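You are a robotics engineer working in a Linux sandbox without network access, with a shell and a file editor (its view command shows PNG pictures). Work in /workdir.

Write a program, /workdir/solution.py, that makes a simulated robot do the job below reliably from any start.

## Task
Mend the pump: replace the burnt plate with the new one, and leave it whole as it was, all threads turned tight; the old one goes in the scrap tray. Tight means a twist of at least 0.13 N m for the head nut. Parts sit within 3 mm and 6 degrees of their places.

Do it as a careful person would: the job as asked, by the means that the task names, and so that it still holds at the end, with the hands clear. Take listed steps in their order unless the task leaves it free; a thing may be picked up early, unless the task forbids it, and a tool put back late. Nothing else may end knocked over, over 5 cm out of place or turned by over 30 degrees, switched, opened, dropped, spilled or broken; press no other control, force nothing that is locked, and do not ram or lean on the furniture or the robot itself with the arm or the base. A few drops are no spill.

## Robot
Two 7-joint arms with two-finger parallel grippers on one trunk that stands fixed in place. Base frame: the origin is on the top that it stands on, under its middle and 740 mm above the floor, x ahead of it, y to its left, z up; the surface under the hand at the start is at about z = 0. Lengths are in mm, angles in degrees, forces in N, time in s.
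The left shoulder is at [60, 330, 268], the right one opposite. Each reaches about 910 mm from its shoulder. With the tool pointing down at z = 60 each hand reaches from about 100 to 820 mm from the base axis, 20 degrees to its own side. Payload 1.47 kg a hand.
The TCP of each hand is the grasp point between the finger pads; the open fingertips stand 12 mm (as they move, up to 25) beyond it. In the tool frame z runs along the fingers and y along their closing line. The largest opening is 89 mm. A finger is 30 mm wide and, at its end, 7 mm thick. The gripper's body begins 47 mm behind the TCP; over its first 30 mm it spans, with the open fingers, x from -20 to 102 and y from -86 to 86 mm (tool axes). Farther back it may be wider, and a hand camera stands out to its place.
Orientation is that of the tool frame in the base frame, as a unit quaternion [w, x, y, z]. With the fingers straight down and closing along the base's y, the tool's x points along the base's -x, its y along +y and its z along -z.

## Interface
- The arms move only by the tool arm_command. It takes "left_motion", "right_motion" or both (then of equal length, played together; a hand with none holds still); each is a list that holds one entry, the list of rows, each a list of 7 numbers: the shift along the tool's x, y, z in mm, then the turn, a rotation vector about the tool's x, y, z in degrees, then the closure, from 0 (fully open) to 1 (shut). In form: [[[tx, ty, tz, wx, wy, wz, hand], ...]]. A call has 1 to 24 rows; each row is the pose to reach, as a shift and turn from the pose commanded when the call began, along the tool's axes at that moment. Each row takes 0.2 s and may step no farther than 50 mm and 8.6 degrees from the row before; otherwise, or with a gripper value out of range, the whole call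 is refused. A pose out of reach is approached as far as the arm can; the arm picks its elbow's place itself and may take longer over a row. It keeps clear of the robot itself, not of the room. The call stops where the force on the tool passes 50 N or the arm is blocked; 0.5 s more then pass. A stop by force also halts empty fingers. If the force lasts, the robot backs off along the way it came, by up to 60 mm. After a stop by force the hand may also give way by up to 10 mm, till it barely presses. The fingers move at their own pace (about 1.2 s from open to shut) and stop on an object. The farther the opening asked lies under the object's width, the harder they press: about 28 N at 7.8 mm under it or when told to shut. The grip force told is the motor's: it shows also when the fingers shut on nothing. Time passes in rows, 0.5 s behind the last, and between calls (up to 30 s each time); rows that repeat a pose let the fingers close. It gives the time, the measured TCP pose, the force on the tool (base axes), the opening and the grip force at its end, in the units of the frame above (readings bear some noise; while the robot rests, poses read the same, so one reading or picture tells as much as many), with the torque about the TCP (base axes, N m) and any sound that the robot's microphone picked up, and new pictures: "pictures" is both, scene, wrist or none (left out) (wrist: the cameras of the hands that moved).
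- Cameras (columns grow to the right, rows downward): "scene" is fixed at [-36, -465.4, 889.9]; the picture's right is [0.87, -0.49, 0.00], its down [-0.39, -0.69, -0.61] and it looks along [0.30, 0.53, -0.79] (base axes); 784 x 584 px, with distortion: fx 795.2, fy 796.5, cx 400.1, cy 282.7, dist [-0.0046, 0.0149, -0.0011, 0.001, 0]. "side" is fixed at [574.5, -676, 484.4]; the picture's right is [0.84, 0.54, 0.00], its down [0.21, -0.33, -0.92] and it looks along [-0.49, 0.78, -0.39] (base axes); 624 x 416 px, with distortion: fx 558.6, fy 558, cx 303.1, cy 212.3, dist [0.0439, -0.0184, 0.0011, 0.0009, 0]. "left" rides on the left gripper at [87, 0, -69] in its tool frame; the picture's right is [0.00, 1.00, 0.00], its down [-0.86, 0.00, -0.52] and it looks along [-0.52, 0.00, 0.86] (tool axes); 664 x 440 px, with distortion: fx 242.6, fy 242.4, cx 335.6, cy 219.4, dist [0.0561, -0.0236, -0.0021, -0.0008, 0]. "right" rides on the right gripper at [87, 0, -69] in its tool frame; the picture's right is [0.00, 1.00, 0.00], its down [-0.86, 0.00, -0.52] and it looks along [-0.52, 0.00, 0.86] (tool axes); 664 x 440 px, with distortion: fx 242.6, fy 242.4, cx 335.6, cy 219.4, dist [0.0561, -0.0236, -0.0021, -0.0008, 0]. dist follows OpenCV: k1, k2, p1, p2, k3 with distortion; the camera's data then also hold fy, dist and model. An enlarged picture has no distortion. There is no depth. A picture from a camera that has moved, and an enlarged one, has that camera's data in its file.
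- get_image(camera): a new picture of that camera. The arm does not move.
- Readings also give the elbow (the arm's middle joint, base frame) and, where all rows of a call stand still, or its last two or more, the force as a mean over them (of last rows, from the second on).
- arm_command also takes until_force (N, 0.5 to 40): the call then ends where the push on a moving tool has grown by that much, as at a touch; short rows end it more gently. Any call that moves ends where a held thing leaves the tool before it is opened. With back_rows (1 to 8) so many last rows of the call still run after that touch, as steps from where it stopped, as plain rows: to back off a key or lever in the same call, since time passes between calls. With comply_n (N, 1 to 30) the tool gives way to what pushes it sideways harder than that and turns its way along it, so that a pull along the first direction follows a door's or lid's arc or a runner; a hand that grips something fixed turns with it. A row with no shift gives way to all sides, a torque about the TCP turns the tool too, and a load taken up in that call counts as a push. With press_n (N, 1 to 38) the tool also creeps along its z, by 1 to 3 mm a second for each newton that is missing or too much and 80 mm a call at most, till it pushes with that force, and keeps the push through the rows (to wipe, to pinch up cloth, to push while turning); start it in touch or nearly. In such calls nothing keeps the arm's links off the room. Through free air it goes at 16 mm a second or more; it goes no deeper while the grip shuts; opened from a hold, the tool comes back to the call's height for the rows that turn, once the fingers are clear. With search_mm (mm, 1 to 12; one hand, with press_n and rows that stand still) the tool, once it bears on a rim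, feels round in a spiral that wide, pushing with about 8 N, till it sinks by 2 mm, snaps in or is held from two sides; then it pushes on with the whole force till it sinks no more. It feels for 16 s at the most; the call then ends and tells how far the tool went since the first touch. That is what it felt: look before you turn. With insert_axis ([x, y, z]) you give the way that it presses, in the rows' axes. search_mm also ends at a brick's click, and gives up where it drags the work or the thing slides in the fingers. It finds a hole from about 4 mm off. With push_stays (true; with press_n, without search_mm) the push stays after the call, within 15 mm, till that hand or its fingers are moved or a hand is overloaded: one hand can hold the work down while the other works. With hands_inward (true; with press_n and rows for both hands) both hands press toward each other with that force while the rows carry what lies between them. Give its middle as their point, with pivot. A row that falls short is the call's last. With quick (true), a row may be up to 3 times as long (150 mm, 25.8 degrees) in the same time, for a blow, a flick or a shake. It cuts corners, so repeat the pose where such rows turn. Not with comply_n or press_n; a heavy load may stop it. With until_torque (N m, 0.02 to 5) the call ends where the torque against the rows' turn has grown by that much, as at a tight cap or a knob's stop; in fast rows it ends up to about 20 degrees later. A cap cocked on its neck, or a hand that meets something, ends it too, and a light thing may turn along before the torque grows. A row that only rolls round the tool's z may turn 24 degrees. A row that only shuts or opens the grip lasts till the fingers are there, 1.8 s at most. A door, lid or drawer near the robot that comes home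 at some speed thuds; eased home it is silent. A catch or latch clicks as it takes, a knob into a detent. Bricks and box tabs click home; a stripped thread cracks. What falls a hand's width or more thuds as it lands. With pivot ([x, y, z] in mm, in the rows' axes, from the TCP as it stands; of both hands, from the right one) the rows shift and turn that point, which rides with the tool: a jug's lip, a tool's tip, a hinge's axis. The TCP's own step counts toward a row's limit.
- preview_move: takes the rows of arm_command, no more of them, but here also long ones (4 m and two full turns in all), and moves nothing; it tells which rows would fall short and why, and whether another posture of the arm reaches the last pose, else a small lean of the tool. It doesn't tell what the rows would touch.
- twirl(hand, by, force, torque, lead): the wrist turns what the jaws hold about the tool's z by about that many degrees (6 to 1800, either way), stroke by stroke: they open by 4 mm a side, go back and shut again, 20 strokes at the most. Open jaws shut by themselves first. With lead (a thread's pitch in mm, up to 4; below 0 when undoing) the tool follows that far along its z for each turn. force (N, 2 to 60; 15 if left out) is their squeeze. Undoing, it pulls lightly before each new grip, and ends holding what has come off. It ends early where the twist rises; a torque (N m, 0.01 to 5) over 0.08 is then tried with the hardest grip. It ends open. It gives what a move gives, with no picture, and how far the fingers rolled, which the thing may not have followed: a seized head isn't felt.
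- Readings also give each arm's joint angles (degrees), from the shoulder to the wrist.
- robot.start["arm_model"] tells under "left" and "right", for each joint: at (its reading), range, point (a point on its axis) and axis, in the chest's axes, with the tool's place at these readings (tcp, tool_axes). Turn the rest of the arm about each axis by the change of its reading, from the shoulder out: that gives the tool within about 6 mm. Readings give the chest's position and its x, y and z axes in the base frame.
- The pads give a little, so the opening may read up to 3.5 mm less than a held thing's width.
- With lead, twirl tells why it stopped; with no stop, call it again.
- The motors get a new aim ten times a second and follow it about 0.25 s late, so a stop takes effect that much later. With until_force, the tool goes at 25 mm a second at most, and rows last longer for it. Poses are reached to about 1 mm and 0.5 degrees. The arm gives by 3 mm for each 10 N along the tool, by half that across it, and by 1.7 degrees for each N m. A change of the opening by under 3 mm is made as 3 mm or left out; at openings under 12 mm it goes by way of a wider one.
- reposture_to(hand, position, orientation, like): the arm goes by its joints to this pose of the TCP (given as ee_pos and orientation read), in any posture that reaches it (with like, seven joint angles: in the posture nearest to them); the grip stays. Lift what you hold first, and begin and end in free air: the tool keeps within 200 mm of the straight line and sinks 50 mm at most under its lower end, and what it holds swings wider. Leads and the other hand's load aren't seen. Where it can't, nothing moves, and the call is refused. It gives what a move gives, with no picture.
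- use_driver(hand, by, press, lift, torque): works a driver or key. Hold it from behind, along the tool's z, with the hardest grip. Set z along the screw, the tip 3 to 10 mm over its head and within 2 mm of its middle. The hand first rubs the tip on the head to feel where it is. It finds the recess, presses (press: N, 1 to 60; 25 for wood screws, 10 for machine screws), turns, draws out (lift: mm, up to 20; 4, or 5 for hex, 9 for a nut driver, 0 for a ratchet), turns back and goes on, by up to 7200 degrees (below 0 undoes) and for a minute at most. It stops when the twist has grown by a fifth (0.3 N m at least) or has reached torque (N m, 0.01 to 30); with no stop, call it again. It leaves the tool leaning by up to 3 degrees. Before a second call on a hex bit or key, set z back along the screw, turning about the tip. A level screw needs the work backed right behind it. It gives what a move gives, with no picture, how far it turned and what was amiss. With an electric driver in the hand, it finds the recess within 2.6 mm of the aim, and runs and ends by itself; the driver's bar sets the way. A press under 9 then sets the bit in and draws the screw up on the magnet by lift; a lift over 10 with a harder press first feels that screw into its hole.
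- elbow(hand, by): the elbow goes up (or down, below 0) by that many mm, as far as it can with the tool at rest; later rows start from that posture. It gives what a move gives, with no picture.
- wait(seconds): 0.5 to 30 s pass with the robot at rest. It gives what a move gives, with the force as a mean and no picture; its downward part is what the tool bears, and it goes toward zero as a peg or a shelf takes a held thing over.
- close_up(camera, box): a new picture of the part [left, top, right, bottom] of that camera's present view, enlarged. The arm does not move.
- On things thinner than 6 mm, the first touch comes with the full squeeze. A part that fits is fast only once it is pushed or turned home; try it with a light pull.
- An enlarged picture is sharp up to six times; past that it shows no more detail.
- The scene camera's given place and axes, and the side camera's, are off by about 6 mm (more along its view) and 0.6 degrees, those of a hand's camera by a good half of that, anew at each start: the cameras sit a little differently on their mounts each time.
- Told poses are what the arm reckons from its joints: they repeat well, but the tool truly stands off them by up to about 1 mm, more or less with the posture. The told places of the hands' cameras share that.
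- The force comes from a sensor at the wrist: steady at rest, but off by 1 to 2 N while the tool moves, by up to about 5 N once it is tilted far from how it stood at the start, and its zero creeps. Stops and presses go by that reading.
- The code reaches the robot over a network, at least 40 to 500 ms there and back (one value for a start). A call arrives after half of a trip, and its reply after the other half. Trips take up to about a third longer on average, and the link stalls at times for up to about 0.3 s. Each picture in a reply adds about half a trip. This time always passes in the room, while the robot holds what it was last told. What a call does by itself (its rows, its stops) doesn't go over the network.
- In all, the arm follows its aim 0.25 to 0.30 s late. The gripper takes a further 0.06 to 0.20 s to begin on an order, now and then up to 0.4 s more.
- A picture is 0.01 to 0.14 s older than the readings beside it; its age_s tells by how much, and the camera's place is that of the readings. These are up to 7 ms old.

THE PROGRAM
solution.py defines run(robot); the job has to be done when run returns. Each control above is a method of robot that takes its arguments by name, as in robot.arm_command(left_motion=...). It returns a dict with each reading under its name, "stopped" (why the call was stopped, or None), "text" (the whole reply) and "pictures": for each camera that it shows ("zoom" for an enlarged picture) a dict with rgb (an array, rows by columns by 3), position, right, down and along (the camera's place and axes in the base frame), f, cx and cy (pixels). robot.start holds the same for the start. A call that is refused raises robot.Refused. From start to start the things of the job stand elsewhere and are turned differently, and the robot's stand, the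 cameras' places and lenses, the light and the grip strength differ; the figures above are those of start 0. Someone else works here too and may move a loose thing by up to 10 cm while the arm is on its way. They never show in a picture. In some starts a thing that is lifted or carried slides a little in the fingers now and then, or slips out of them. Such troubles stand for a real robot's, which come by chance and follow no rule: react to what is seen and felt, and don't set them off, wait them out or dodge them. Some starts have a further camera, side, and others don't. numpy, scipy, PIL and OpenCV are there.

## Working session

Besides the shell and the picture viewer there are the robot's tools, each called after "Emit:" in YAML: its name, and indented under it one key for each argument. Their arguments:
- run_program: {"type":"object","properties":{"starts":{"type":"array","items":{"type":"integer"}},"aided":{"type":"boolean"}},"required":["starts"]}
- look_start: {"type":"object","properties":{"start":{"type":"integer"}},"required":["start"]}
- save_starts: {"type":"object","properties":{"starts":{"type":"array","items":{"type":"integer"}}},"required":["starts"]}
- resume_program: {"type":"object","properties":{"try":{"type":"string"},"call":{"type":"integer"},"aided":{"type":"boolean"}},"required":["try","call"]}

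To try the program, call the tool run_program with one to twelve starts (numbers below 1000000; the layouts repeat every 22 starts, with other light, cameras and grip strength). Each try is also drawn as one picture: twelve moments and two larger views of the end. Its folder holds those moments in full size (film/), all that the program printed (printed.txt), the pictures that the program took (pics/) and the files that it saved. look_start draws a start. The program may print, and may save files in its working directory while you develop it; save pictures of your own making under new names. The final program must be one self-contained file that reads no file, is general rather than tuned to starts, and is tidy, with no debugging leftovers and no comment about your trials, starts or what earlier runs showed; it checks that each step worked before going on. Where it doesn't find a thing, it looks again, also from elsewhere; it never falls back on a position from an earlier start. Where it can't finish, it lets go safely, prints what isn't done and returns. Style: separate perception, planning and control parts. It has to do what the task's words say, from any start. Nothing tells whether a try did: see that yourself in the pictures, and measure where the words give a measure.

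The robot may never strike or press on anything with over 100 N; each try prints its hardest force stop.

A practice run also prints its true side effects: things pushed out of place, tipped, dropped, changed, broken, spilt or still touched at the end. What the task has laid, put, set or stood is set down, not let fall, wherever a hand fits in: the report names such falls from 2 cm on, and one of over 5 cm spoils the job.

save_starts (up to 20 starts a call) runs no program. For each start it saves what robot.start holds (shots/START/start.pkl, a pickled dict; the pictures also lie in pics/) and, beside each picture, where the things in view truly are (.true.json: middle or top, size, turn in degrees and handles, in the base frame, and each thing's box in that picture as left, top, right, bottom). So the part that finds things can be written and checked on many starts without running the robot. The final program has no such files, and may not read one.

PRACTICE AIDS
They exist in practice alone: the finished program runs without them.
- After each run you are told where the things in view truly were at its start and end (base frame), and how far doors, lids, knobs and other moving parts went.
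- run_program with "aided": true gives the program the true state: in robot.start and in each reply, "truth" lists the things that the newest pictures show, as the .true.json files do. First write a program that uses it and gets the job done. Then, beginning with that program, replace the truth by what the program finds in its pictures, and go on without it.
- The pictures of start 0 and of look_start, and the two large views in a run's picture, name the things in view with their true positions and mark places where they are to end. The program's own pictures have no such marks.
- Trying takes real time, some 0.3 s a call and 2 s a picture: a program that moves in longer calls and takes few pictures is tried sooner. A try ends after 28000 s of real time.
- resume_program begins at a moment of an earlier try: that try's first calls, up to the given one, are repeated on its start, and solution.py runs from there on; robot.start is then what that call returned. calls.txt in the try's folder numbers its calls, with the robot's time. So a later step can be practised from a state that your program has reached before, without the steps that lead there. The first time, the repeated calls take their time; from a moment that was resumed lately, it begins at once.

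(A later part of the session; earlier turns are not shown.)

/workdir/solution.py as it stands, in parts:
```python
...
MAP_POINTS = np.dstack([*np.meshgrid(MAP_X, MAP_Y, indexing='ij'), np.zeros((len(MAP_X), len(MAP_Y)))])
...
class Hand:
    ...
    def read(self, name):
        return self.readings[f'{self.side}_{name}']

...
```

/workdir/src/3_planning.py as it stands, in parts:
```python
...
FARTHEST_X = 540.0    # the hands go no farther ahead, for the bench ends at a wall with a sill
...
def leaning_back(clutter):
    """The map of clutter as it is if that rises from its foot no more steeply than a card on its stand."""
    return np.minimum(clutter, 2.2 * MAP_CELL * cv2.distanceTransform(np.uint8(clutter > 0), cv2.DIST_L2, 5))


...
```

```bash
cd /workdir && ls runs/044_start178 && tail -60 runs/044_start178/log.txt
```

```text
calls.txt
film
film.png
log.txt
pics
printed.txt
solution.py
v10_match.pkl
v10_match.png
v11_match.pkl
v11_match.png
v12_match.pkl
v12_match.png
v13_match.pkl
v13_match.png
v17_match.pkl
v17_match.png
v25_match.pkl
v25_match.png
v33_match.pkl
v33_match.png
v37_match.pkl
v37_match.png
v56_match.pkl
v56_match.png
v57_match.pkl
v57_match.png
v58_match.pkl
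v58_match.png
v5_match.pkl
v5_match.png
v62_match.pkl
v62_match.png
v6_match.pkl
v6_match.png
v72_match.pkl
v72_match.png
v73_match.pkl
v73_match.png
v77_rest.pkl
v77_rest.png
103 arm r t658 16 [ -2.3   1.4   1.   25.    0.  117.4   0.9] {'until_torque': 0.1} p [217.2, -374.9, 165.3] hd -75.0 F [1.2, -0.4, 0.9] T [0.02, 0.18, 0.06] w 16.8 J [-35,-61,6,170,13,80,40] ez 457 ['head pan, tilt: [-41.1, 62.0]']
104 arm r t662 16 [  -2.4   -1.4    0.5  -24.8   -0.  -116.8    0.7]  p [218.4, -371.7, 165.4] hd 44.5 F [1.4, -0.3, 0.7] T [0.05, 0.18, -0.02] w 28.4 J [1,-61,-3,170,-12,80,-42] ez 458 ['head pan, tilt: [-41.1, 62.0]']
105 arm r t664 2 [-0.3 -0.   0.2  0.1  0.1 -0.5  0.9]  p [217.3, -372.4, 165.3] hd 44.9 F [0.0, 1.3, 0.8] T [0.07, 0.24, -0.03] w 16.8 J [1,-61,-3,170,-12,80,-42] ez 457 ['head pan, tilt: [-41.1, 62.0]']
106 arm r t668 16 [ -2.3   1.4   1.   25.    0.  117.4   0.9] {'until_torque': 0.1} p [216.9, -374.2, 164.7] hd -75.3 F [-1.3, 2.4, 1.7] T [0.1, 0.25, 0.08] w 17.2 J [-34,-60,5,170,13,80,40] ez 458 ['head pan, tilt: [-41.1, 62.0]']
107 arm r t672 16 [  -2.4   -1.4    0.5  -24.9   -0.  -117.     0.7]  p [217.9, -372.3, 164.8] hd 44.7 F [1.2, -0.7, 0.8] T [0.1, 0.15, -0.01] w 28.4 J [1,-61,-3,170,-11,80,-42] ez 457 ['head pan, tilt: [-41.1, 62.0]']
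108 arm r t674 2 [ 0.4 -0.1 -0.1  0.1 -0.2 -0.   0.9]  p [217.8, -372.1, 165.0] hd 44.5 F [-0.5, 1.8, 1.3] T [0.06, 0.19, 0.0] w 16.8 J [1,-60,-3,170,-11,80,-42] ez 459 ['head pan, tilt: [-41.1, 62.0]']
109 arm r t678 15 [ -2.3   1.4   1.   24.8   0.  116.8   0.9] {'until_torque': 0.1} p [217.2, -374.7, 164.3] hd -75.1 F [1.3, 0.0, 0.8] T [-0.04, 0.14, 0.05] w 16.8 J [-34,-61,6,170,13,80,40] ez 457 ['head pan, tilt: [-41.1, 62.0]']
110 arm r t682 16 [  -2.4   -1.4    0.5  -24.8   -0.  -116.9    0.7]  p [218.2, -372.0, 164.5] hd 44.7 F [1.1, -0.3, 0.6] T [0.04, 0.15, 0.0] w 28.4 J [0,-60,-2,170,-11,79,-43] ez 458 ['head pan, tilt: [-41.1, 62.0]']
111 arm r t684 2 [ 0.1 -0.1  0.2  0.  -0.1 -0.3  0.9]  p [218.1, -371.7, 164.4] hd 45.0 F [0.2, 1.0, 0.8] T [0.04, 0.21, -0.02] w 16.8 J [0,-60,-2,170,-11,79,-43] ez 460 ['head pan, tilt: [-41.1, 62.0]']
112 arm r t688 15 [ -2.3   1.4   1.   24.9   0.  117.1   0.9] {'until_torque': 0.1} p [217.3, -375.0, 163.8] hd -75.0 F [1.0, 0.4, 0.9] T [-0.06, 0.02, 0.04] w 16.8 J [-34,-60,6,170,13,80,40] ez 460 ['head pan, tilt: [-41.1, 62.0]']
113 arm r t692 16 [  -2.4   -1.4    0.5  -24.8   -0.  -116.8    0.7]  p [218.0, -371.4, 163.5] hd 44.8 F [1.3, -0.3, 0.7] T [0.04, 0.18, -0.01] w 28.4 J [1,-60,-3,170,-11,79,-42] ez 459 ['head pan, tilt: [-41.1, 62.0]']
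114 arm r t694 2 [-0.3  0.5 -0.2 -0.2  0.2 -0.1  0.9]  p [217.5, -372.2, 163.7] hd 44.7 F [-0.1, 2.7, 1.6] T [0.05, 0.24, -0.04] w 16.8 J [1,-60,-3,170,-11,79,-42] ez 460 ['head pan, tilt: [-41.1, 62.0]']
115 arm r t698 15 [ -2.3   1.4   1.   24.9   0.  117.1   0.9] {'until_torque': 0.1} p [216.9, -374.4, 163.1] hd -75.1 F [-2.1, 2.1, 2.0] T [0.04, 0.22, 0.07] w 17.2 J [-34,-60,6,170,14,80,40] ez 459 ['head pan, tilt: [-41.1, 62.0]']
116 arm r t703 16 [  -2.4   -1.4    0.5  -24.9   -0.  -116.9    0.7]  p [218.2, -372.3, 163.6] hd 44.4 F [0.8, -0.3, 0.9] T [0.04, 0.11, 0.0] w 28.4 J [0,-61,-2,170,-11,79,-42] ez 457 ['head pan, tilt: [-41.1, 62.0]']
117 arm r t705 2 [ 0.3 -0.3  0.2  0.1 -0.  -0.5  0.9]  p [218.0, -372.1, 163.5] hd 45.1 F [-0.2, 1.7, 1.1] T [0.08, 0.22, -0.03] w 16.8 J [0,-60,-3,170,-11,79,-43] ez 459 ['head pan, tilt: [-41.1, 62.0]']
118 arm r t709 16 [ -2.3   1.4   1.   24.9   0.  117.4   0.9] {'until_torque': 0.1} p [217.1, -374.7, 163.0] hd -75.1 F [0.9, 0.4, 0.5] T [-0.14, 0.06, 0.05] w 16.8 J [-34,-60,5,170,13,80,40] ez 459 ['head pan, tilt: [-41.1, 62.0]']
119 arm r t713 16 [  -2.4   -1.4    0.5  -24.8   -0.  -116.9    0.7]  p [217.9, -371.6, 162.4] hd 44.3 F [0.9, 0.2, 1.3] T [-0.02, 0.1, 0.01] w 28.4 J [1,-60,-3,170,-11,79,-42] ez 459 ['head pan, tilt: [-41.1, 62.0]']
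120 arm r t715 2 [-0.1  0.4 -0.4 -0.3  0.1 -0.5  0.9]  p [217.8, -371.7, 163.2] hd 44.9 F [-0.2, 1.9, 1.2] T [0.1, 0.21, -0.02] w 16.8 J [1,-61,-3,170,-11,79,-42] ez 457 ['head pan, tilt: [-41.1, 62.0]']
121 arm r t718 15 [ -2.3   1.4   1.   24.9   0.  117.1   0.9] {'until_torque': 0.1} p [217.0, -375.1, 162.9] hd -74.5 F [1.1, 0.1, 1.0] T [-0.07, 0.1, 0.04] w 16.8 J [-34,-60,5,170,13,80,39] ez 458 ['head pan, tilt: [-41.1, 62.0]']
122 arm r t723 16 [  -2.4   -1.4    0.5  -24.8   -0.  -116.7    0.7]  p [218.5, -372.4, 162.6] hd 44.6 F [1.1, -0.3, 1.0] T [0.05, 0.14, 0.0] w 28.4 J [0,-60,-3,170,-11,79,-42] ez 460 ['head pan, tilt: [-41.1, 62.0]']
123 arm r t725 2 [ 0.1 -0.6  0.3 -0.3  0.3 -0.9  0.9]  p [218.0, -372.0, 162.5] hd 45.4 F [0.9, -0.4, 1.3] T [0.1, 0.13, -0.02] w 16.8 J [0,-61,-3,170,-11,79,-43] ez 457 ['head pan, tilt: [-41.1, 62.0]']
124 arm r t729 16 [ -2.3   1.4   1.   25.    0.  117.7   0.9] {'until_torque': 0.1} p [216.9, -374.6, 162.1] hd -74.7 F [1.0, 0.1, 1.3] T [-0.06, 0.06, 0.04] w 16.8 J [-35,-61,6,170,14,80,39] ez 456 ['head pan, tilt: [-41.1, 62.0]']
125 arm r t734 16 [  -2.4   -1.4    0.5  -24.8   -0.  -116.9    0.7]  p [217.8, -371.9, 161.8] hd 44.7 F [1.2, -0.9, 0.9] T [0.13, 0.16, -0.02] w 28.4 J [1,-61,-3,170,-11,79,-42] ez 456 ['head pan, tilt: [-41.1, 62.0]']
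126 arm r t735 2 [ 0.2  0.2 -0.1 -0.  -0.4 -0.6  0.9]  p [218.0, -371.8, 161.8] hd 45.2 F [0.8, -0.4, 0.8] T [0.08, 0.12, -0.02] w 16.8 J [1,-60,-3,170,-12,79,-42] ez 458 ['head pan, tilt: [-41.1, 62.0]']
127 arm r t740 15 [ -2.3   1.4   1.   24.9   0.  117.4   0.9] {'until_torque': 0.1} p [217.1, -374.9, 161.2] hd -74.6 F [1.5, -0.6, 0.5] T [0.02, 0.13, 0.05] w 16.8 J [-34,-60,6,170,13,79,40] ez 459 ['head pan, tilt: [-41.1, 62.0]']
128 arm r t744 16 [  -2.4   -1.4    0.5  -24.8   -0.  -116.8    0.7]  p [218.5, -372.0, 161.3] hd 44.8 F [1.1, -0.5, 0.9] T [0.07, 0.14, -0.02] w 28.4 J [0,-60,-3,170,-11,79,-42] ez 459 ['head pan, tilt: [-41.1, 62.0]']
129 arm r t745 2 [-0.2 -0.3  0.  -0.1  0.1 -0.5  0.9]  p [218.1, -371.7, 161.3] hd 45.0 F [0.1, 1.0, 0.8] T [0.12, 0.18, -0.02] w 16.8 J [0,-60,-3,170,-11,79,-43] ez 458 ['head pan, tilt: [-41.1, 62.0]']
130 arm r t749 15 [ -2.3   1.4   1.   24.9   0.  117.2   0.9] {'until_torque': 0.1} p [216.9, -375.1, 160.9] hd -74.6 F [1.2, -0.2, 1.0] T [-0.07, 0.13, 0.04] w 16.8 J [-35,-61,6,170,14,79,39] ez 457 ['head pan, tilt: [-41.1, 62.0]']
131 arm r t754 16 [  -2.4   -1.4    0.5  -24.8   -0.  -116.7    0.7]  p [217.8, -371.5, 160.8] hd 44.7 F [0.9, -0.8, 0.7] T [0.12, 0.13, -0.02] w 28.4 J [1,-60,-3,170,-11,79,-42] ez 458 ['head pan, tilt: [-41.1, 62.0]']
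132 arm r t756 2 [-0.   0.5 -0.   0.   0.2 -0.6  0.9]  p [218.3, -371.9, 160.9] hd 45.2 F [-0.7, 1.4, 1.4] T [0.12, 0.15, -0.04] w 16.8 J [1,-60,-4,170,-11,79,-43] ez 460 ['head pan, tilt: [-41.1, 62.0]']
133 arm r t760 16 [ -2.3   1.4   1.   25.    0.  117.4   0.9] {'until_torque': 0.1} p [217.0, -375.4, 160.6] hd -74.7 F [0.5, -0.4, 0.7] T [0.01, 0.06, 0.04] w 16.8 J [-34,-60,5,170,13,79,39] ez 459 ['head pan, tilt: [-41.1, 62.0]']
134 arm r t764 16 [  -2.4   -1.4    0.5  -24.8   -0.  -116.6    0.7]  p [217.9, -372.0, 160.4] hd 44.4 F [0.9, -0.7, 0.6] T [0.09, 0.14, -0.01] w 28.4 J [0,-60,-3,170,-11,79,-42] ez 459 ['head pan, tilt: [-41.1, 62.0]']
135 arm r t766 2 [ 0.2  0.1  0.  -0.4 -0.2 -0.9  0.9]  p [217.8, -371.8, 160.5] hd 45.3 F [0.3, -0.1, 0.8] T [0.07, 0.08, -0.01] w 16.8 J [1,-61,-2,171,-11,79,-43] ez 458 ['head pan, tilt: [-41.1, 62.0]']
136 arm r t770 16 [ -2.3   1.4   1.   25.    0.  117.5   0.9] {'until_torque': 0.1} p [217.0, -374.8, 160.2] hd -74.8 F [0.7, -0.3, 1.0] T [-0.01, 0.02, 0.01] w 16.8 J [-34,-61,6,170,13,79,39] ez 457 ['head pan, tilt: [-41.1, 62.0]']
137 arm r t774 16 [  -2.4   -1.4    0.5  -24.8   -0.  -116.8    0.7]  p [218.2, -372.1, 160.1] hd 45.0 F [0.8, -0.4, 0.6] T [0.04, 0.11, -0.01] w 28.4 J [0,-60,-2,171,-11,78,-43] ez 459 ['head pan, tilt: [-41.1, 62.0]']
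138 arm r t776 2 [ 0.1 -0.2  0.2 -0.1  0.  -0.2  0.9]  p [218.1, -371.9, 160.0] hd 44.8 F [0.2, 0.4, 0.6] T [0.08, 0.13, -0.02] w 16.8 J [0,-60,-2,170,-11,78,-43] ez 459 ['head pan, tilt: [-41.1, 62.0]']
139 arm r t780 15 [ -2.3   1.4   1.   24.9   0.  117.1   0.9] {'until_torque': 0.1} p [217.2, -375.0, 159.4] hd -74.5 F [1.0, 0.3, 0.8] T [-0.03, 0.12, 0.04] w 16.8 J [-34,-60,5,170,13,79,39] ez 459 ['head pan, tilt: [-41.1, 62.0]']
140 arm r t784 16 [  -2.4   -1.4    0.5  -24.8   -0.  -116.8    0.7]  p [218.1, -371.7, 158.7] hd 44.7 F [1.0, -1.0, 0.8] T [0.15, 0.13, -0.03] w 28.4 J [1,-60,-3,171,-11,78,-42] ez 458 ['head pan, tilt: [-41.1, 62.0]']
141 arm r t786 2 [-0.2  0.2 -0.6 -0.1 -0.1 -0.8  0.9]  p [217.8, -371.8, 159.8] hd 45.5 F [0.8, 0.1, 1.1] T [0.08, 0.14, -0.01] w 17.2 J [1,-61,-3,171,-12,79,-43] ez 457 ['head pan, tilt: [-41.1, 62.0]']
142 arm r t792 24 [ -2.3   1.4   1.   24.9   0.  117.4   0.9] {'until_torque': 0.1} p [217.0, -374.7, 159.4] hd -74.5 F [1.0, -0.3, 0.8] T [-0.02, 0.1, 0.06] w 16.8 J [-34,-60,6,170,13,79,39] ez 460 ['head pan, tilt: [-41.1, 62.0]']
143 arm r t796 16 [  -2.4   -1.4    0.5  -24.8    0.  -116.8    0.7]  p [217.9, -372.0, 159.3] hd 45.0 F [0.5, -0.7, 0.8] T [0.11, 0.06, -0.01] w 28.4 J [0,-60,-2,171,-11,78,-42] ez 459 ['head pan, tilt: [-41.1, 62.0]']
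144 arm r t798 2 [ 0.3  0.1  0.4  0.2  0.3 -0.5  0.9]  p [217.9, -372.2, 159.3] hd 45.4 F [0.4, -0.5, 0.9] T [0.1, 0.06, -0.01] w 16.8 J [0,-60,-3,171,-11,78,-43] ez 459 ['head pan, tilt: [-41.1, 62.0]']
145 arm r t804 24 [ -2.3   1.4   1.   24.9   0.  117.4   0.9] {'until_torque': 0.1} p [217.0, -375.1, 158.5] hd -74.5 F [-2.7, -3.5, 1.4] T [-0.02, 0.04, 0.05] w 16.8 J [-34,-60,6,170,13,79,39] ez 460 ['head pan, tilt: [-41.1, 62.0]']
146 arm r t809 16 [  -2.4   -1.4    0.5  -24.8   -0.  -116.7    0.7]  p [218.2, -372.1, 158.0] hd 44.8 F [0.7, -0.7, 1.0] T [0.1, 0.1, -0.01] w 28.4 J [1,-60,-3,171,-11,78,-42] ez 460 ['head pan, tilt: [-41.1, 62.0]']
147 arm r t811 2 [ 0.  -0.2 -0.4 -0.3 -0.  -0.7  0.9]  p [218.1, -371.9, 159.0] hd 45.3 F [-0.7, 1.2, 1.1] T [0.11, 0.08, 0.0] w 16.8 J [1,-60,-3,171,-12,78,-43] ez 459 ['head pan, tilt: [-41.1, 62.0]']
148 arm r t817 24 [ -2.3   1.4   1.   24.9   0.  117.4   0.9] {'until_torque': 0.1} p [217.4, -374.8, 158.3] hd -74.6 F [0.0, -0.9, 1.4] T [-0.01, 0.09, 0.1] w 17.2 J [-34,-60,6,170,13,79,39] ez 459 ['head pan, tilt: [-41.1, 62.0]', 'stopped in row 24 (right hand): the torque grew by the amount asked; the commanded pose is now the measured one']
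>> tighten nut 1
149 arm r t818 3 [-0.   0.   0.   0.3  0.   1.5  0.9]  p [217.3, -374.9, 158.3] hd -75.8 F [0.9, 0.0, 1.2] T [-0.03, 0.16, 0.19] w 17.2 J [-34,-60,6,171,14,79,40] ez 458 ['head pan, tilt: [-41.1, 62.0]']
150 arm r t820 3 [-0.   0.   0.   0.3  0.   1.5  0.9]  p [217.2, -374.9, 158.3] hd -77.1 F [0.8, -0.5, 1.1] T [-0.03, 0.02, 0.19] w 17.2 J [-35,-61,6,171,14,79,41] ez 457 ['head pan, tilt: [-41.1, 62.0]']
151 arm r t821 3 [-0.   0.   0.   0.3  0.   1.5  0.9]  p [217.2, -374.9, 158.3] hd -78.6 F [0.2, -0.3, 0.6] T [0.06, 0.05, 0.21] w 17.2 J [-35,-61,6,171,14,79,42] ez 455 ['head pan, tilt: [-41.1, 62.0]']
152 arm r t822 3 [-0.   0.   0.   0.3  0.   1.5  0.9]  p [217.1, -374.9, 158.3] hd -80.0 F [0.9, -0.1, 0.7] T [-0.01, 0.11, 0.28] w 17.2 J [-36,-62,6,171,14,79,43] ez 453 ['head pan, tilt: [-41.1, 62.0]']
153 arm r t824 3 [-0.   0.   0.   0.3  0.   1.5  0.9]  p [217.1, -374.9, 158.3] hd -81.4 F [0.4, -0.3, 1.2] T [-0.01, 0.04, 0.29] w 17.2 J [-36,-62,6,171,15,79,44] ez 451 ['head pan, tilt: [-41.1, 62.0]']
154 arm r t825 1 [0.  0.  0.  0.  0.  0.  0.7]  p [217.0, -374.9, 158.3] hd -81.9 F [0.6, -0.4, 0.9] T [0.02, 0.08, 0.04] w 27.6 J [-36,-62,6,171,15,79,45] ez 451 ['head pan, tilt: [-41.1, 62.0]']
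155 arm r t826 2 [ -9.4  -0.  -44.   -0.   -0.   -0.    0.7]  p [216.5, -374.7, 204.3] hd -82.0 F [0.4, -0.2, 0.6] T [0.01, 0.05, 0.03] w 27.6 J [-36,-63,5,164,13,87,46] ez 447 ['head pan, tilt: [-41.1, 62.0]']
156 elb r t828 0   p [216.5, -374.6, 203.8] hd -81.9 F [0.8, -0.5, 0.9] T [0.04, 0.11, 0.04] w 27.6 J [-36,-63,5,164,13,87,46] ez 447 
>> leave
157 arm r t832 20 [ 149.   316.3 -224.2    5.4    9.5   44.2    0.7]  p [-68.7, -609.1, 393.3] hd -126.5 F [0.8, -0.2, 0.6] T [0.02, 0.14, 0.02] w 27.6 J [-59,-40,-34,116,-20,100,36] ez 521 ['head pan, tilt: [-41.1, 62.0]']
158 elb r t834 0   p [-68.4, -609.1, 392.8] hd -126.5 F [0.3, -0.1, 0.7] T [0.01, 0.06, 0.03] w 27.6 J [-94,-31,-14,117,-7,95,20] ez 546 
159 arm r t836 5 [ 75.8  19.8 -29.8   0.    2.   -6.5   0.7]  p [-129.9, -658.9, 420.3] hd -120.3 F [0.7, -0.1, 0.8] T [0.01, 0.11, 0.02] w 27.6 J [-92,-18,-22,102,-7,95,7] ez 562 ['head pan, tilt: [-41.1, 62.0]']
160 elb r t837 0   p [-129.9, -659.0, 420.4] hd -120.3 F [0.6, -0.3, 0.9] T [0.05, 0.09, 0.02] w 27.6 J [-92,-18,-22,102,-7,95,7] ez 562 
```

```bash
cd /workdir && awk 'length>118 {print FILENAME": "FNR": "length": "$0}' solution.py src/*.py; cat dev/build.sh; cat runs/044_start178/printed.txt | head -40; grep -n -B6 -A12 "met something" runs/044_start178/log.txt | cut -c1-260 | head -80
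```

```text
solution.py: 917: 119:         self.fixtures = np.where(MAP_POINTS[..., 0] > FARTHEST_X, 600.0, leaning_back(clutter) if cramped else clutter)
src/3_planning.py: 185: 119:         self.fixtures = np.where(MAP_POINTS[..., 0] > FARTHEST_X, 600.0, leaning_back(clutter) if cramped else clutter)
cd /workdir; cat src/[0-9]*.py > dev/sol.py; cp dev/sol.py solution.py; [ -n "$1" ] && cat "$@" >> solution.py; python3 -c "import solution"
Looking for the nut 1.
While bringing the nut 1 aside: no hand can get at it where it seems to be.
Looking for the nut 1.
While bringing the nut 1 aside: the hand met something on its way down.
Looking for the nut 1.
While bringing the nut 1 aside: the nut 1 has slipped out.
Looking for the nut 1.
The nut 1 is tight at 0.22 N m.
DONE
30-16 elb r t496 0   p [378.0, -413.0, 264.6] hd -14.6 F [0.6, -0.5, 0.9] T [0.08, 0.05, 0.01] w 10.4 J [-20,-19,5,128,1,83,-1] ez 562 
31-  # 17 match exp [ 387.1  -414.84    0.    -14.31    0.  ] 0.72 UPTURNED_NUT [ 387.14 -415.94    0.    -14.31    0.  ] 
32-18 preview every row is in reach
33-19 arm r t498 1 [ 0.8  0.6 -0.2  0.1  0.  -0.3  0.9]  p [378.7, -413.5, 264.4] hd -14.1 F [0.7, -0.3, 1.1] T [0.05, 0.07, 0.02] w 10.4 J [-20,-18,5,128,1,83,-2] ez 563 ['head pan, tilt: [-41.1, 62.0]']
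34-20 arm r t506 22 [ 45.1  -0.5 212.2   0.3   0.    0.2   0.9] {'until_force': 8.0} p [379.7, -413.0, 97.2] hd -14.1 F [1.0, -0.3, 1.0] T [0.04, 0.11, 0.02] w 10.4 J [-19,-6,5,145,1,52,-1] ez 565 ['head pan, tilt: [-41.1, 62.0]', "stopped in row 18 (right han
35-21 arm r t508 6 [ -34.4    0.2 -163.6   -0.4   -0.4    0.     0.9]  p [378.8, -413.9, 264.9] hd -14.2 F [1.3, -0.5, 1.0] T [0.08, 0.17, 0.01] w 10.4 J [-19,-18,4,128,1,83,-1] ez 563 ['head pan, tilt: [-41.1, 62.0]']
36:!! SETBACK in drag the hand met something on its way down
37:!! SETBACK in carry the hand met something on its way down
38->> carry nut 1 aside
39->> grasp nut 1
40-<< grasp 18.8 ('right', array([-10.  ,   0.  ,  29.77,   0.  , 180.  ]))
41->> drag nut 1
42-<< drag 17.8
43->> drag nut 1
44-22 preview every row is in reach
45-23 arm r t513 12 [ 30.9  -5.3 114.8  16.9  -7.2  57.7   0.9]  p [386.2, -410.6, 145.2] hd -74.5 F [0.8, 0.2, 0.4] T [-0.05, 0.11, 0.06] w 10.4 J [-25,-9,2,141,18,63,41] ez 566 ['head pan, tilt: [-41.1, 62.0]']
46-24 elb r t514 0   p [386.1, -410.6, 145.7] hd -74.4 F [0.8, 0.1, 0.6] T [-0.04, 0.11, 0.05] w 10.4 J [-25,-9,2,141,18,63,41] ez 566 
47-  # 25 match exp [ 387.14 -415.94    0.    -14.31    0.  ] 0.79 UPTURNED_NUT [ 387.28 -415.12    0.    -14.31    0.  ] 
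48-26 preview every row is in reach
49-27 arm r t517 1 [-0.7  0.1  0.3  0.1  0.3 -0.1  0.9]  p [385.0, -409.6, 145.8] hd -74.3 F [0.7, -0.2, 0.3] T [0.02, 0.09, 0.05] w 10.4 J [-25,-10,2,141,18,62,41] ez 566 ['head pan, tilt: [-41.1, 62.0]']
```

```bash
cd /workdir && diff <(cat src_v038/*.py) <(cat src/*.py) | head -300
```

```text
252a253
>     cramped: bool = False         # whether it lies so close to clutter that no grip keeps well clear of that
293a295
> HELD_NUT_AGREEMENT = 0.7      # more for a held nut, whose flange looks much like its top if it has swung round
588c590
<     return pose if agreement > AGREEMENT else None
---
>     return pose if agreement > (HELD_NUT_AGREEMENT if shape is NUT else AGREEMENT) else None
894a897,901
> def leaning_back(clutter):
>     """The map of clutter as it is if that rises from its foot no more steeply than a card on its stand."""
>     return np.minimum(clutter, 2.2 * MAP_CELL * cv2.distanceTransform(np.uint8(clutter > 0), cv2.DIST_L2, 5))
> 
> 
904c911
<     higher than the floor on which it works.
---
>     higher than the floor on which it works. In a cramped place it may feel its way down into the clutter's margin.
907c914
<     def __init__(self, side, clutter, things, hosts=(), floor=0.0, failures=()):
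---
>     def __init__(self, side, clutter, things, hosts=(), floor=0.0, failures=(), cramped=False):
910c917
<         self.fixtures = np.where(MAP_POINTS[..., 0] > FARTHEST_X, 600.0, clutter)
---
>         self.fixtures = np.where(MAP_POINTS[..., 0] > FARTHEST_X, 600.0, leaning_back(clutter) if cramped else clutter)
979a987,991
>     def sidesteps(self, start, goal, body):
>         """The poses a short level step away from start; those with room for the body and toward goal come first."""
>         poses = [frame(transform(frame(yaw=yaw), (50.0, 0.0, 0.0))) @ start for yaw in range(0, 360, 45)]
>         return sorted(poses, key=lambda pose: min(self.strain(pose, body), 40.0) + distance(pose, goal) / 3)
> 
1005c1017,1018
<         return Space(side, self.clutter, self.others(without), hosts, floor, self.failures[side])
---
>         return Space(side, self.clutter, self.others(without), hosts, floor, self.failures[side],
>                      without is not None and without.cramped)
1137c1150
<         costs += np.maximum(160 - spots[:, 0], 0) / 30 + self.crossing_costs(part, spots)
---
>         costs += np.maximum(160 - spots[:, 0], 0) / 10 + self.crossing_costs(part, spots)
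1321c1334
<     def check_reach(self, poses):
---
>     def can_reach(self, poses):
1326,1327c1339,1342
<         reply = self.robot.preview_move(**self.motion(steps))
<         if 'fall short' in reply['text']:
---
>         return 'fall short' not in self.robot.preview_move(**self.motion(steps))['text']
> 
>     def check_reach(self, poses):
>         if not self.can_reach(poses):
1403a1419
>         self.robot = robot
1431c1447
<             except Setback as setback:
---
>             except (Setback, self.robot.Refused) as setback:
1446,1448c1462,1475
<                 self.planner.failures[hand.side].append(hand.stuck_at)
<                 hand.stuck_at = None
<                 self.go(hand, easy_pose(hand.side, hand.pose))
---
>                 self.ease_arm(hand)
> 
>     def ease_arm(self, hand):
>         """Takes a stuck arm to an easy pose. Where that way is barred too, it takes a step aside for the next try."""
>         self.planner.failures[hand.side].append(hand.stuck_at)
>         hand.stuck_at, goal = None, easy_pose(hand.side, hand.pose)
>         try:
>             self.go(hand, goal)
>         except Setback:
>             poses = self.planner.space(hand.side, hand.load).sidesteps(hand.pose, goal, hand.body)
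>             aside = next((pose for pose in poses if hand.stuck_at is not None and hand.can_reach([pose])), None)
>             if aside is not None:
>                 hand.ease_to(aside)
>             raise
1713c1740
<             part.lost = not part.fitted
---
>             part.lost = part.cramped = not part.fitted
1745a1773,1774
>         hand.load, hand.grip, was_fitted = part, grip, part.fitted
>         part.fitted = part.cramped = False
1748c1777,1778
<             hand.set_opening(part.shape.opening)
---
>             self.release(hand, part.pose)
>             part.fitted = was_fitted
1751d1780
<         hand.load, hand.grip, part.fitted = part, grip, False
1791,1792c1820,1824
<     def hold_over(self, hand, part, pose):
<         """Carries the load to straight over a pose and sees that it has not slid much on the way."""
---
>     def hold_over(self, hand, part, pose, has_touched=False):
>         """Carries the load to straight over a pose and sees that it has not slid much on the way.
> 
>         A load that has touched something may have swung right round, so it has to be made out anew.
>         """
1795c1827
<         self.check_grip(hand)
---
>         seen = self.check_grip(hand)
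1797c1829
<         if np.abs(step_between(planned, tool)).max() > 5.0:
---
>         if np.abs(step_between(planned, tool)).max() > 5.0 or (has_touched and not seen):
1908c1940
<             above = self.hold_over(hand, nut, pose)
---
>             above = self.hold_over(hand, nut, pose, has_touched=any(shift))
1920a1953
>         hand.follow([self.planner.on_nut(nut, hand.twist)])
```

```bash
cd /workdir && sed -n 176,192p src/3_planning.py
```

```text
    """The room that one hand has between the clutter, the things and the robot itself.

    The hand may come close to the hosts, since its grips are made for working on them, and to all that is no
    higher than the floor on which it works. In a cramped place it may feel its way down into the clutter's margin.
    """

    def __init__(self, side, clutter, things, hosts=(), floor=0.0, failures=(), cramped=False):
        self.side, self.failures = side, failures
        self.things = [thing for thing in things if thing not in hosts]
        self.fixtures = np.where(MAP_POINTS[..., 0] > FARTHEST_X, 600.0, leaning_back(clutter) if cramped else clutter)
        for centre, radius, top in MAST + [(base, 58.0, 600.0) for base in BASES.values()]:
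            self.fixtures[map_disc(centre, radius)] = top
        obstacles = np.maximum(self.fixtures, thing_heights(self.things, 2.0))
        obstacles[obstacles < floor + 1.0] = 0.0
        self.cover = cv2.dilate(np.maximum(clutter, thing_heights(things, 2.0)), round_kernel(3))
        self.gaps = np.stack([cv2.distanceTransform(np.uint8(obstacles <= level), cv2.DIST_L2, 5) * MAP_CELL
                              for level in np.arange(0.0, 400.0, GAP_LEVEL)])
```

```bash
cd /workdir && python3 - <<'E'
p='src/3_planning.py'
s=open(p).read()
a="        self.fixtures = np.where(MAP_POINTS[..., 0] > FARTHEST_X, 600.0, leaning_back(clutter) if cramped else clutter)\n"
b="        heights = leaning_back(clutter) if cramped else clutter\n        self.fixtures = np.where(MAP_POINTS[..., 0] > FARTHEST_X, 600.0, heights)\n"
assert a in s
open(p,'w').write(s.replace(a,b))
E
sh dev/build.sh && awk 'length>118' solution.py | wc -l && python3 -m pyflakes solution.py 2>&1 | head; cp solution.py solution_v045.py; cp -r src src_v045; md5sum solution.py; tail -40 solution.py
```

```text
0
python3.13: No module named pyflakes
09a7a8ce50cc593fe78c6c660bd7ae1e  solution.py
            stopped = False
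            while not stopped and hand.stuck_at is None and hand.twist > low + 6:
                before, near_seat = hand.twist, nut.pose[2, 3] < NUT_SEAT + 2.5
                stopped = hand.turn(grip, min(before - low, 120 if near_seat else 240), 5.0 if near_seat else 24.0,
                                    THREAD_PITCH, until_torque=SNUG)
                height = max(NUT_SEAT, nut.pose[2, 3] - THREAD_PITCH * (before - hand.twist) / 360)
                nut.pose = frame((*nut.pose[:2, 3], height), yaw_of(hand.pose))
            if stopped and near_seat and self.tighten(hand, nut, slack_torque):
                return
            stops += stopped
            if stops == 4:
                break
        raise Setback('it does not get tight on its seat')

    def tighten(self, hand, nut, slack_torque):
        """Turns a snug nut on in small steps, reading the torque at rest; tells whether it is tight."""
        grip = self.planner.nut_grip(nut)
        readings, torque = [0.0, 0.0], 0.0
        while torque < FULL_TORQUE and len(readings) < 14:
            hand.play([step_between(grip, frame(yaw=-1.5) @ grip)] * 3)
            readings.append(hand.read('torque')[2] - slack_torque)
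            torque = max(torque, np.mean(readings[-3:]))
        if torque >= TIGHT:
            print(f'The {nut.name} is tight at {torque:.2f} N m.')
        elif hand.read('width') < NUT.width + 0.8:
            nut.pose = frame(nut.pose[:3, 3], yaw_of(hand.pose))
        return torque >= TIGHT


def run(robot):
    job = Job(robot)
    try:
        job.mend()
        print('The pump is mended, and the burnt plate is in the scrap tray.')
    except (Setback, robot.Refused) as trouble:
        print(f'Not done. Gave up while {job.stage}: {trouble}.')
    try:
        job.leave()
    except (Setback, robot.Refused) as trouble:
        print(f'The hands could not be taken clear: {trouble}.')
```

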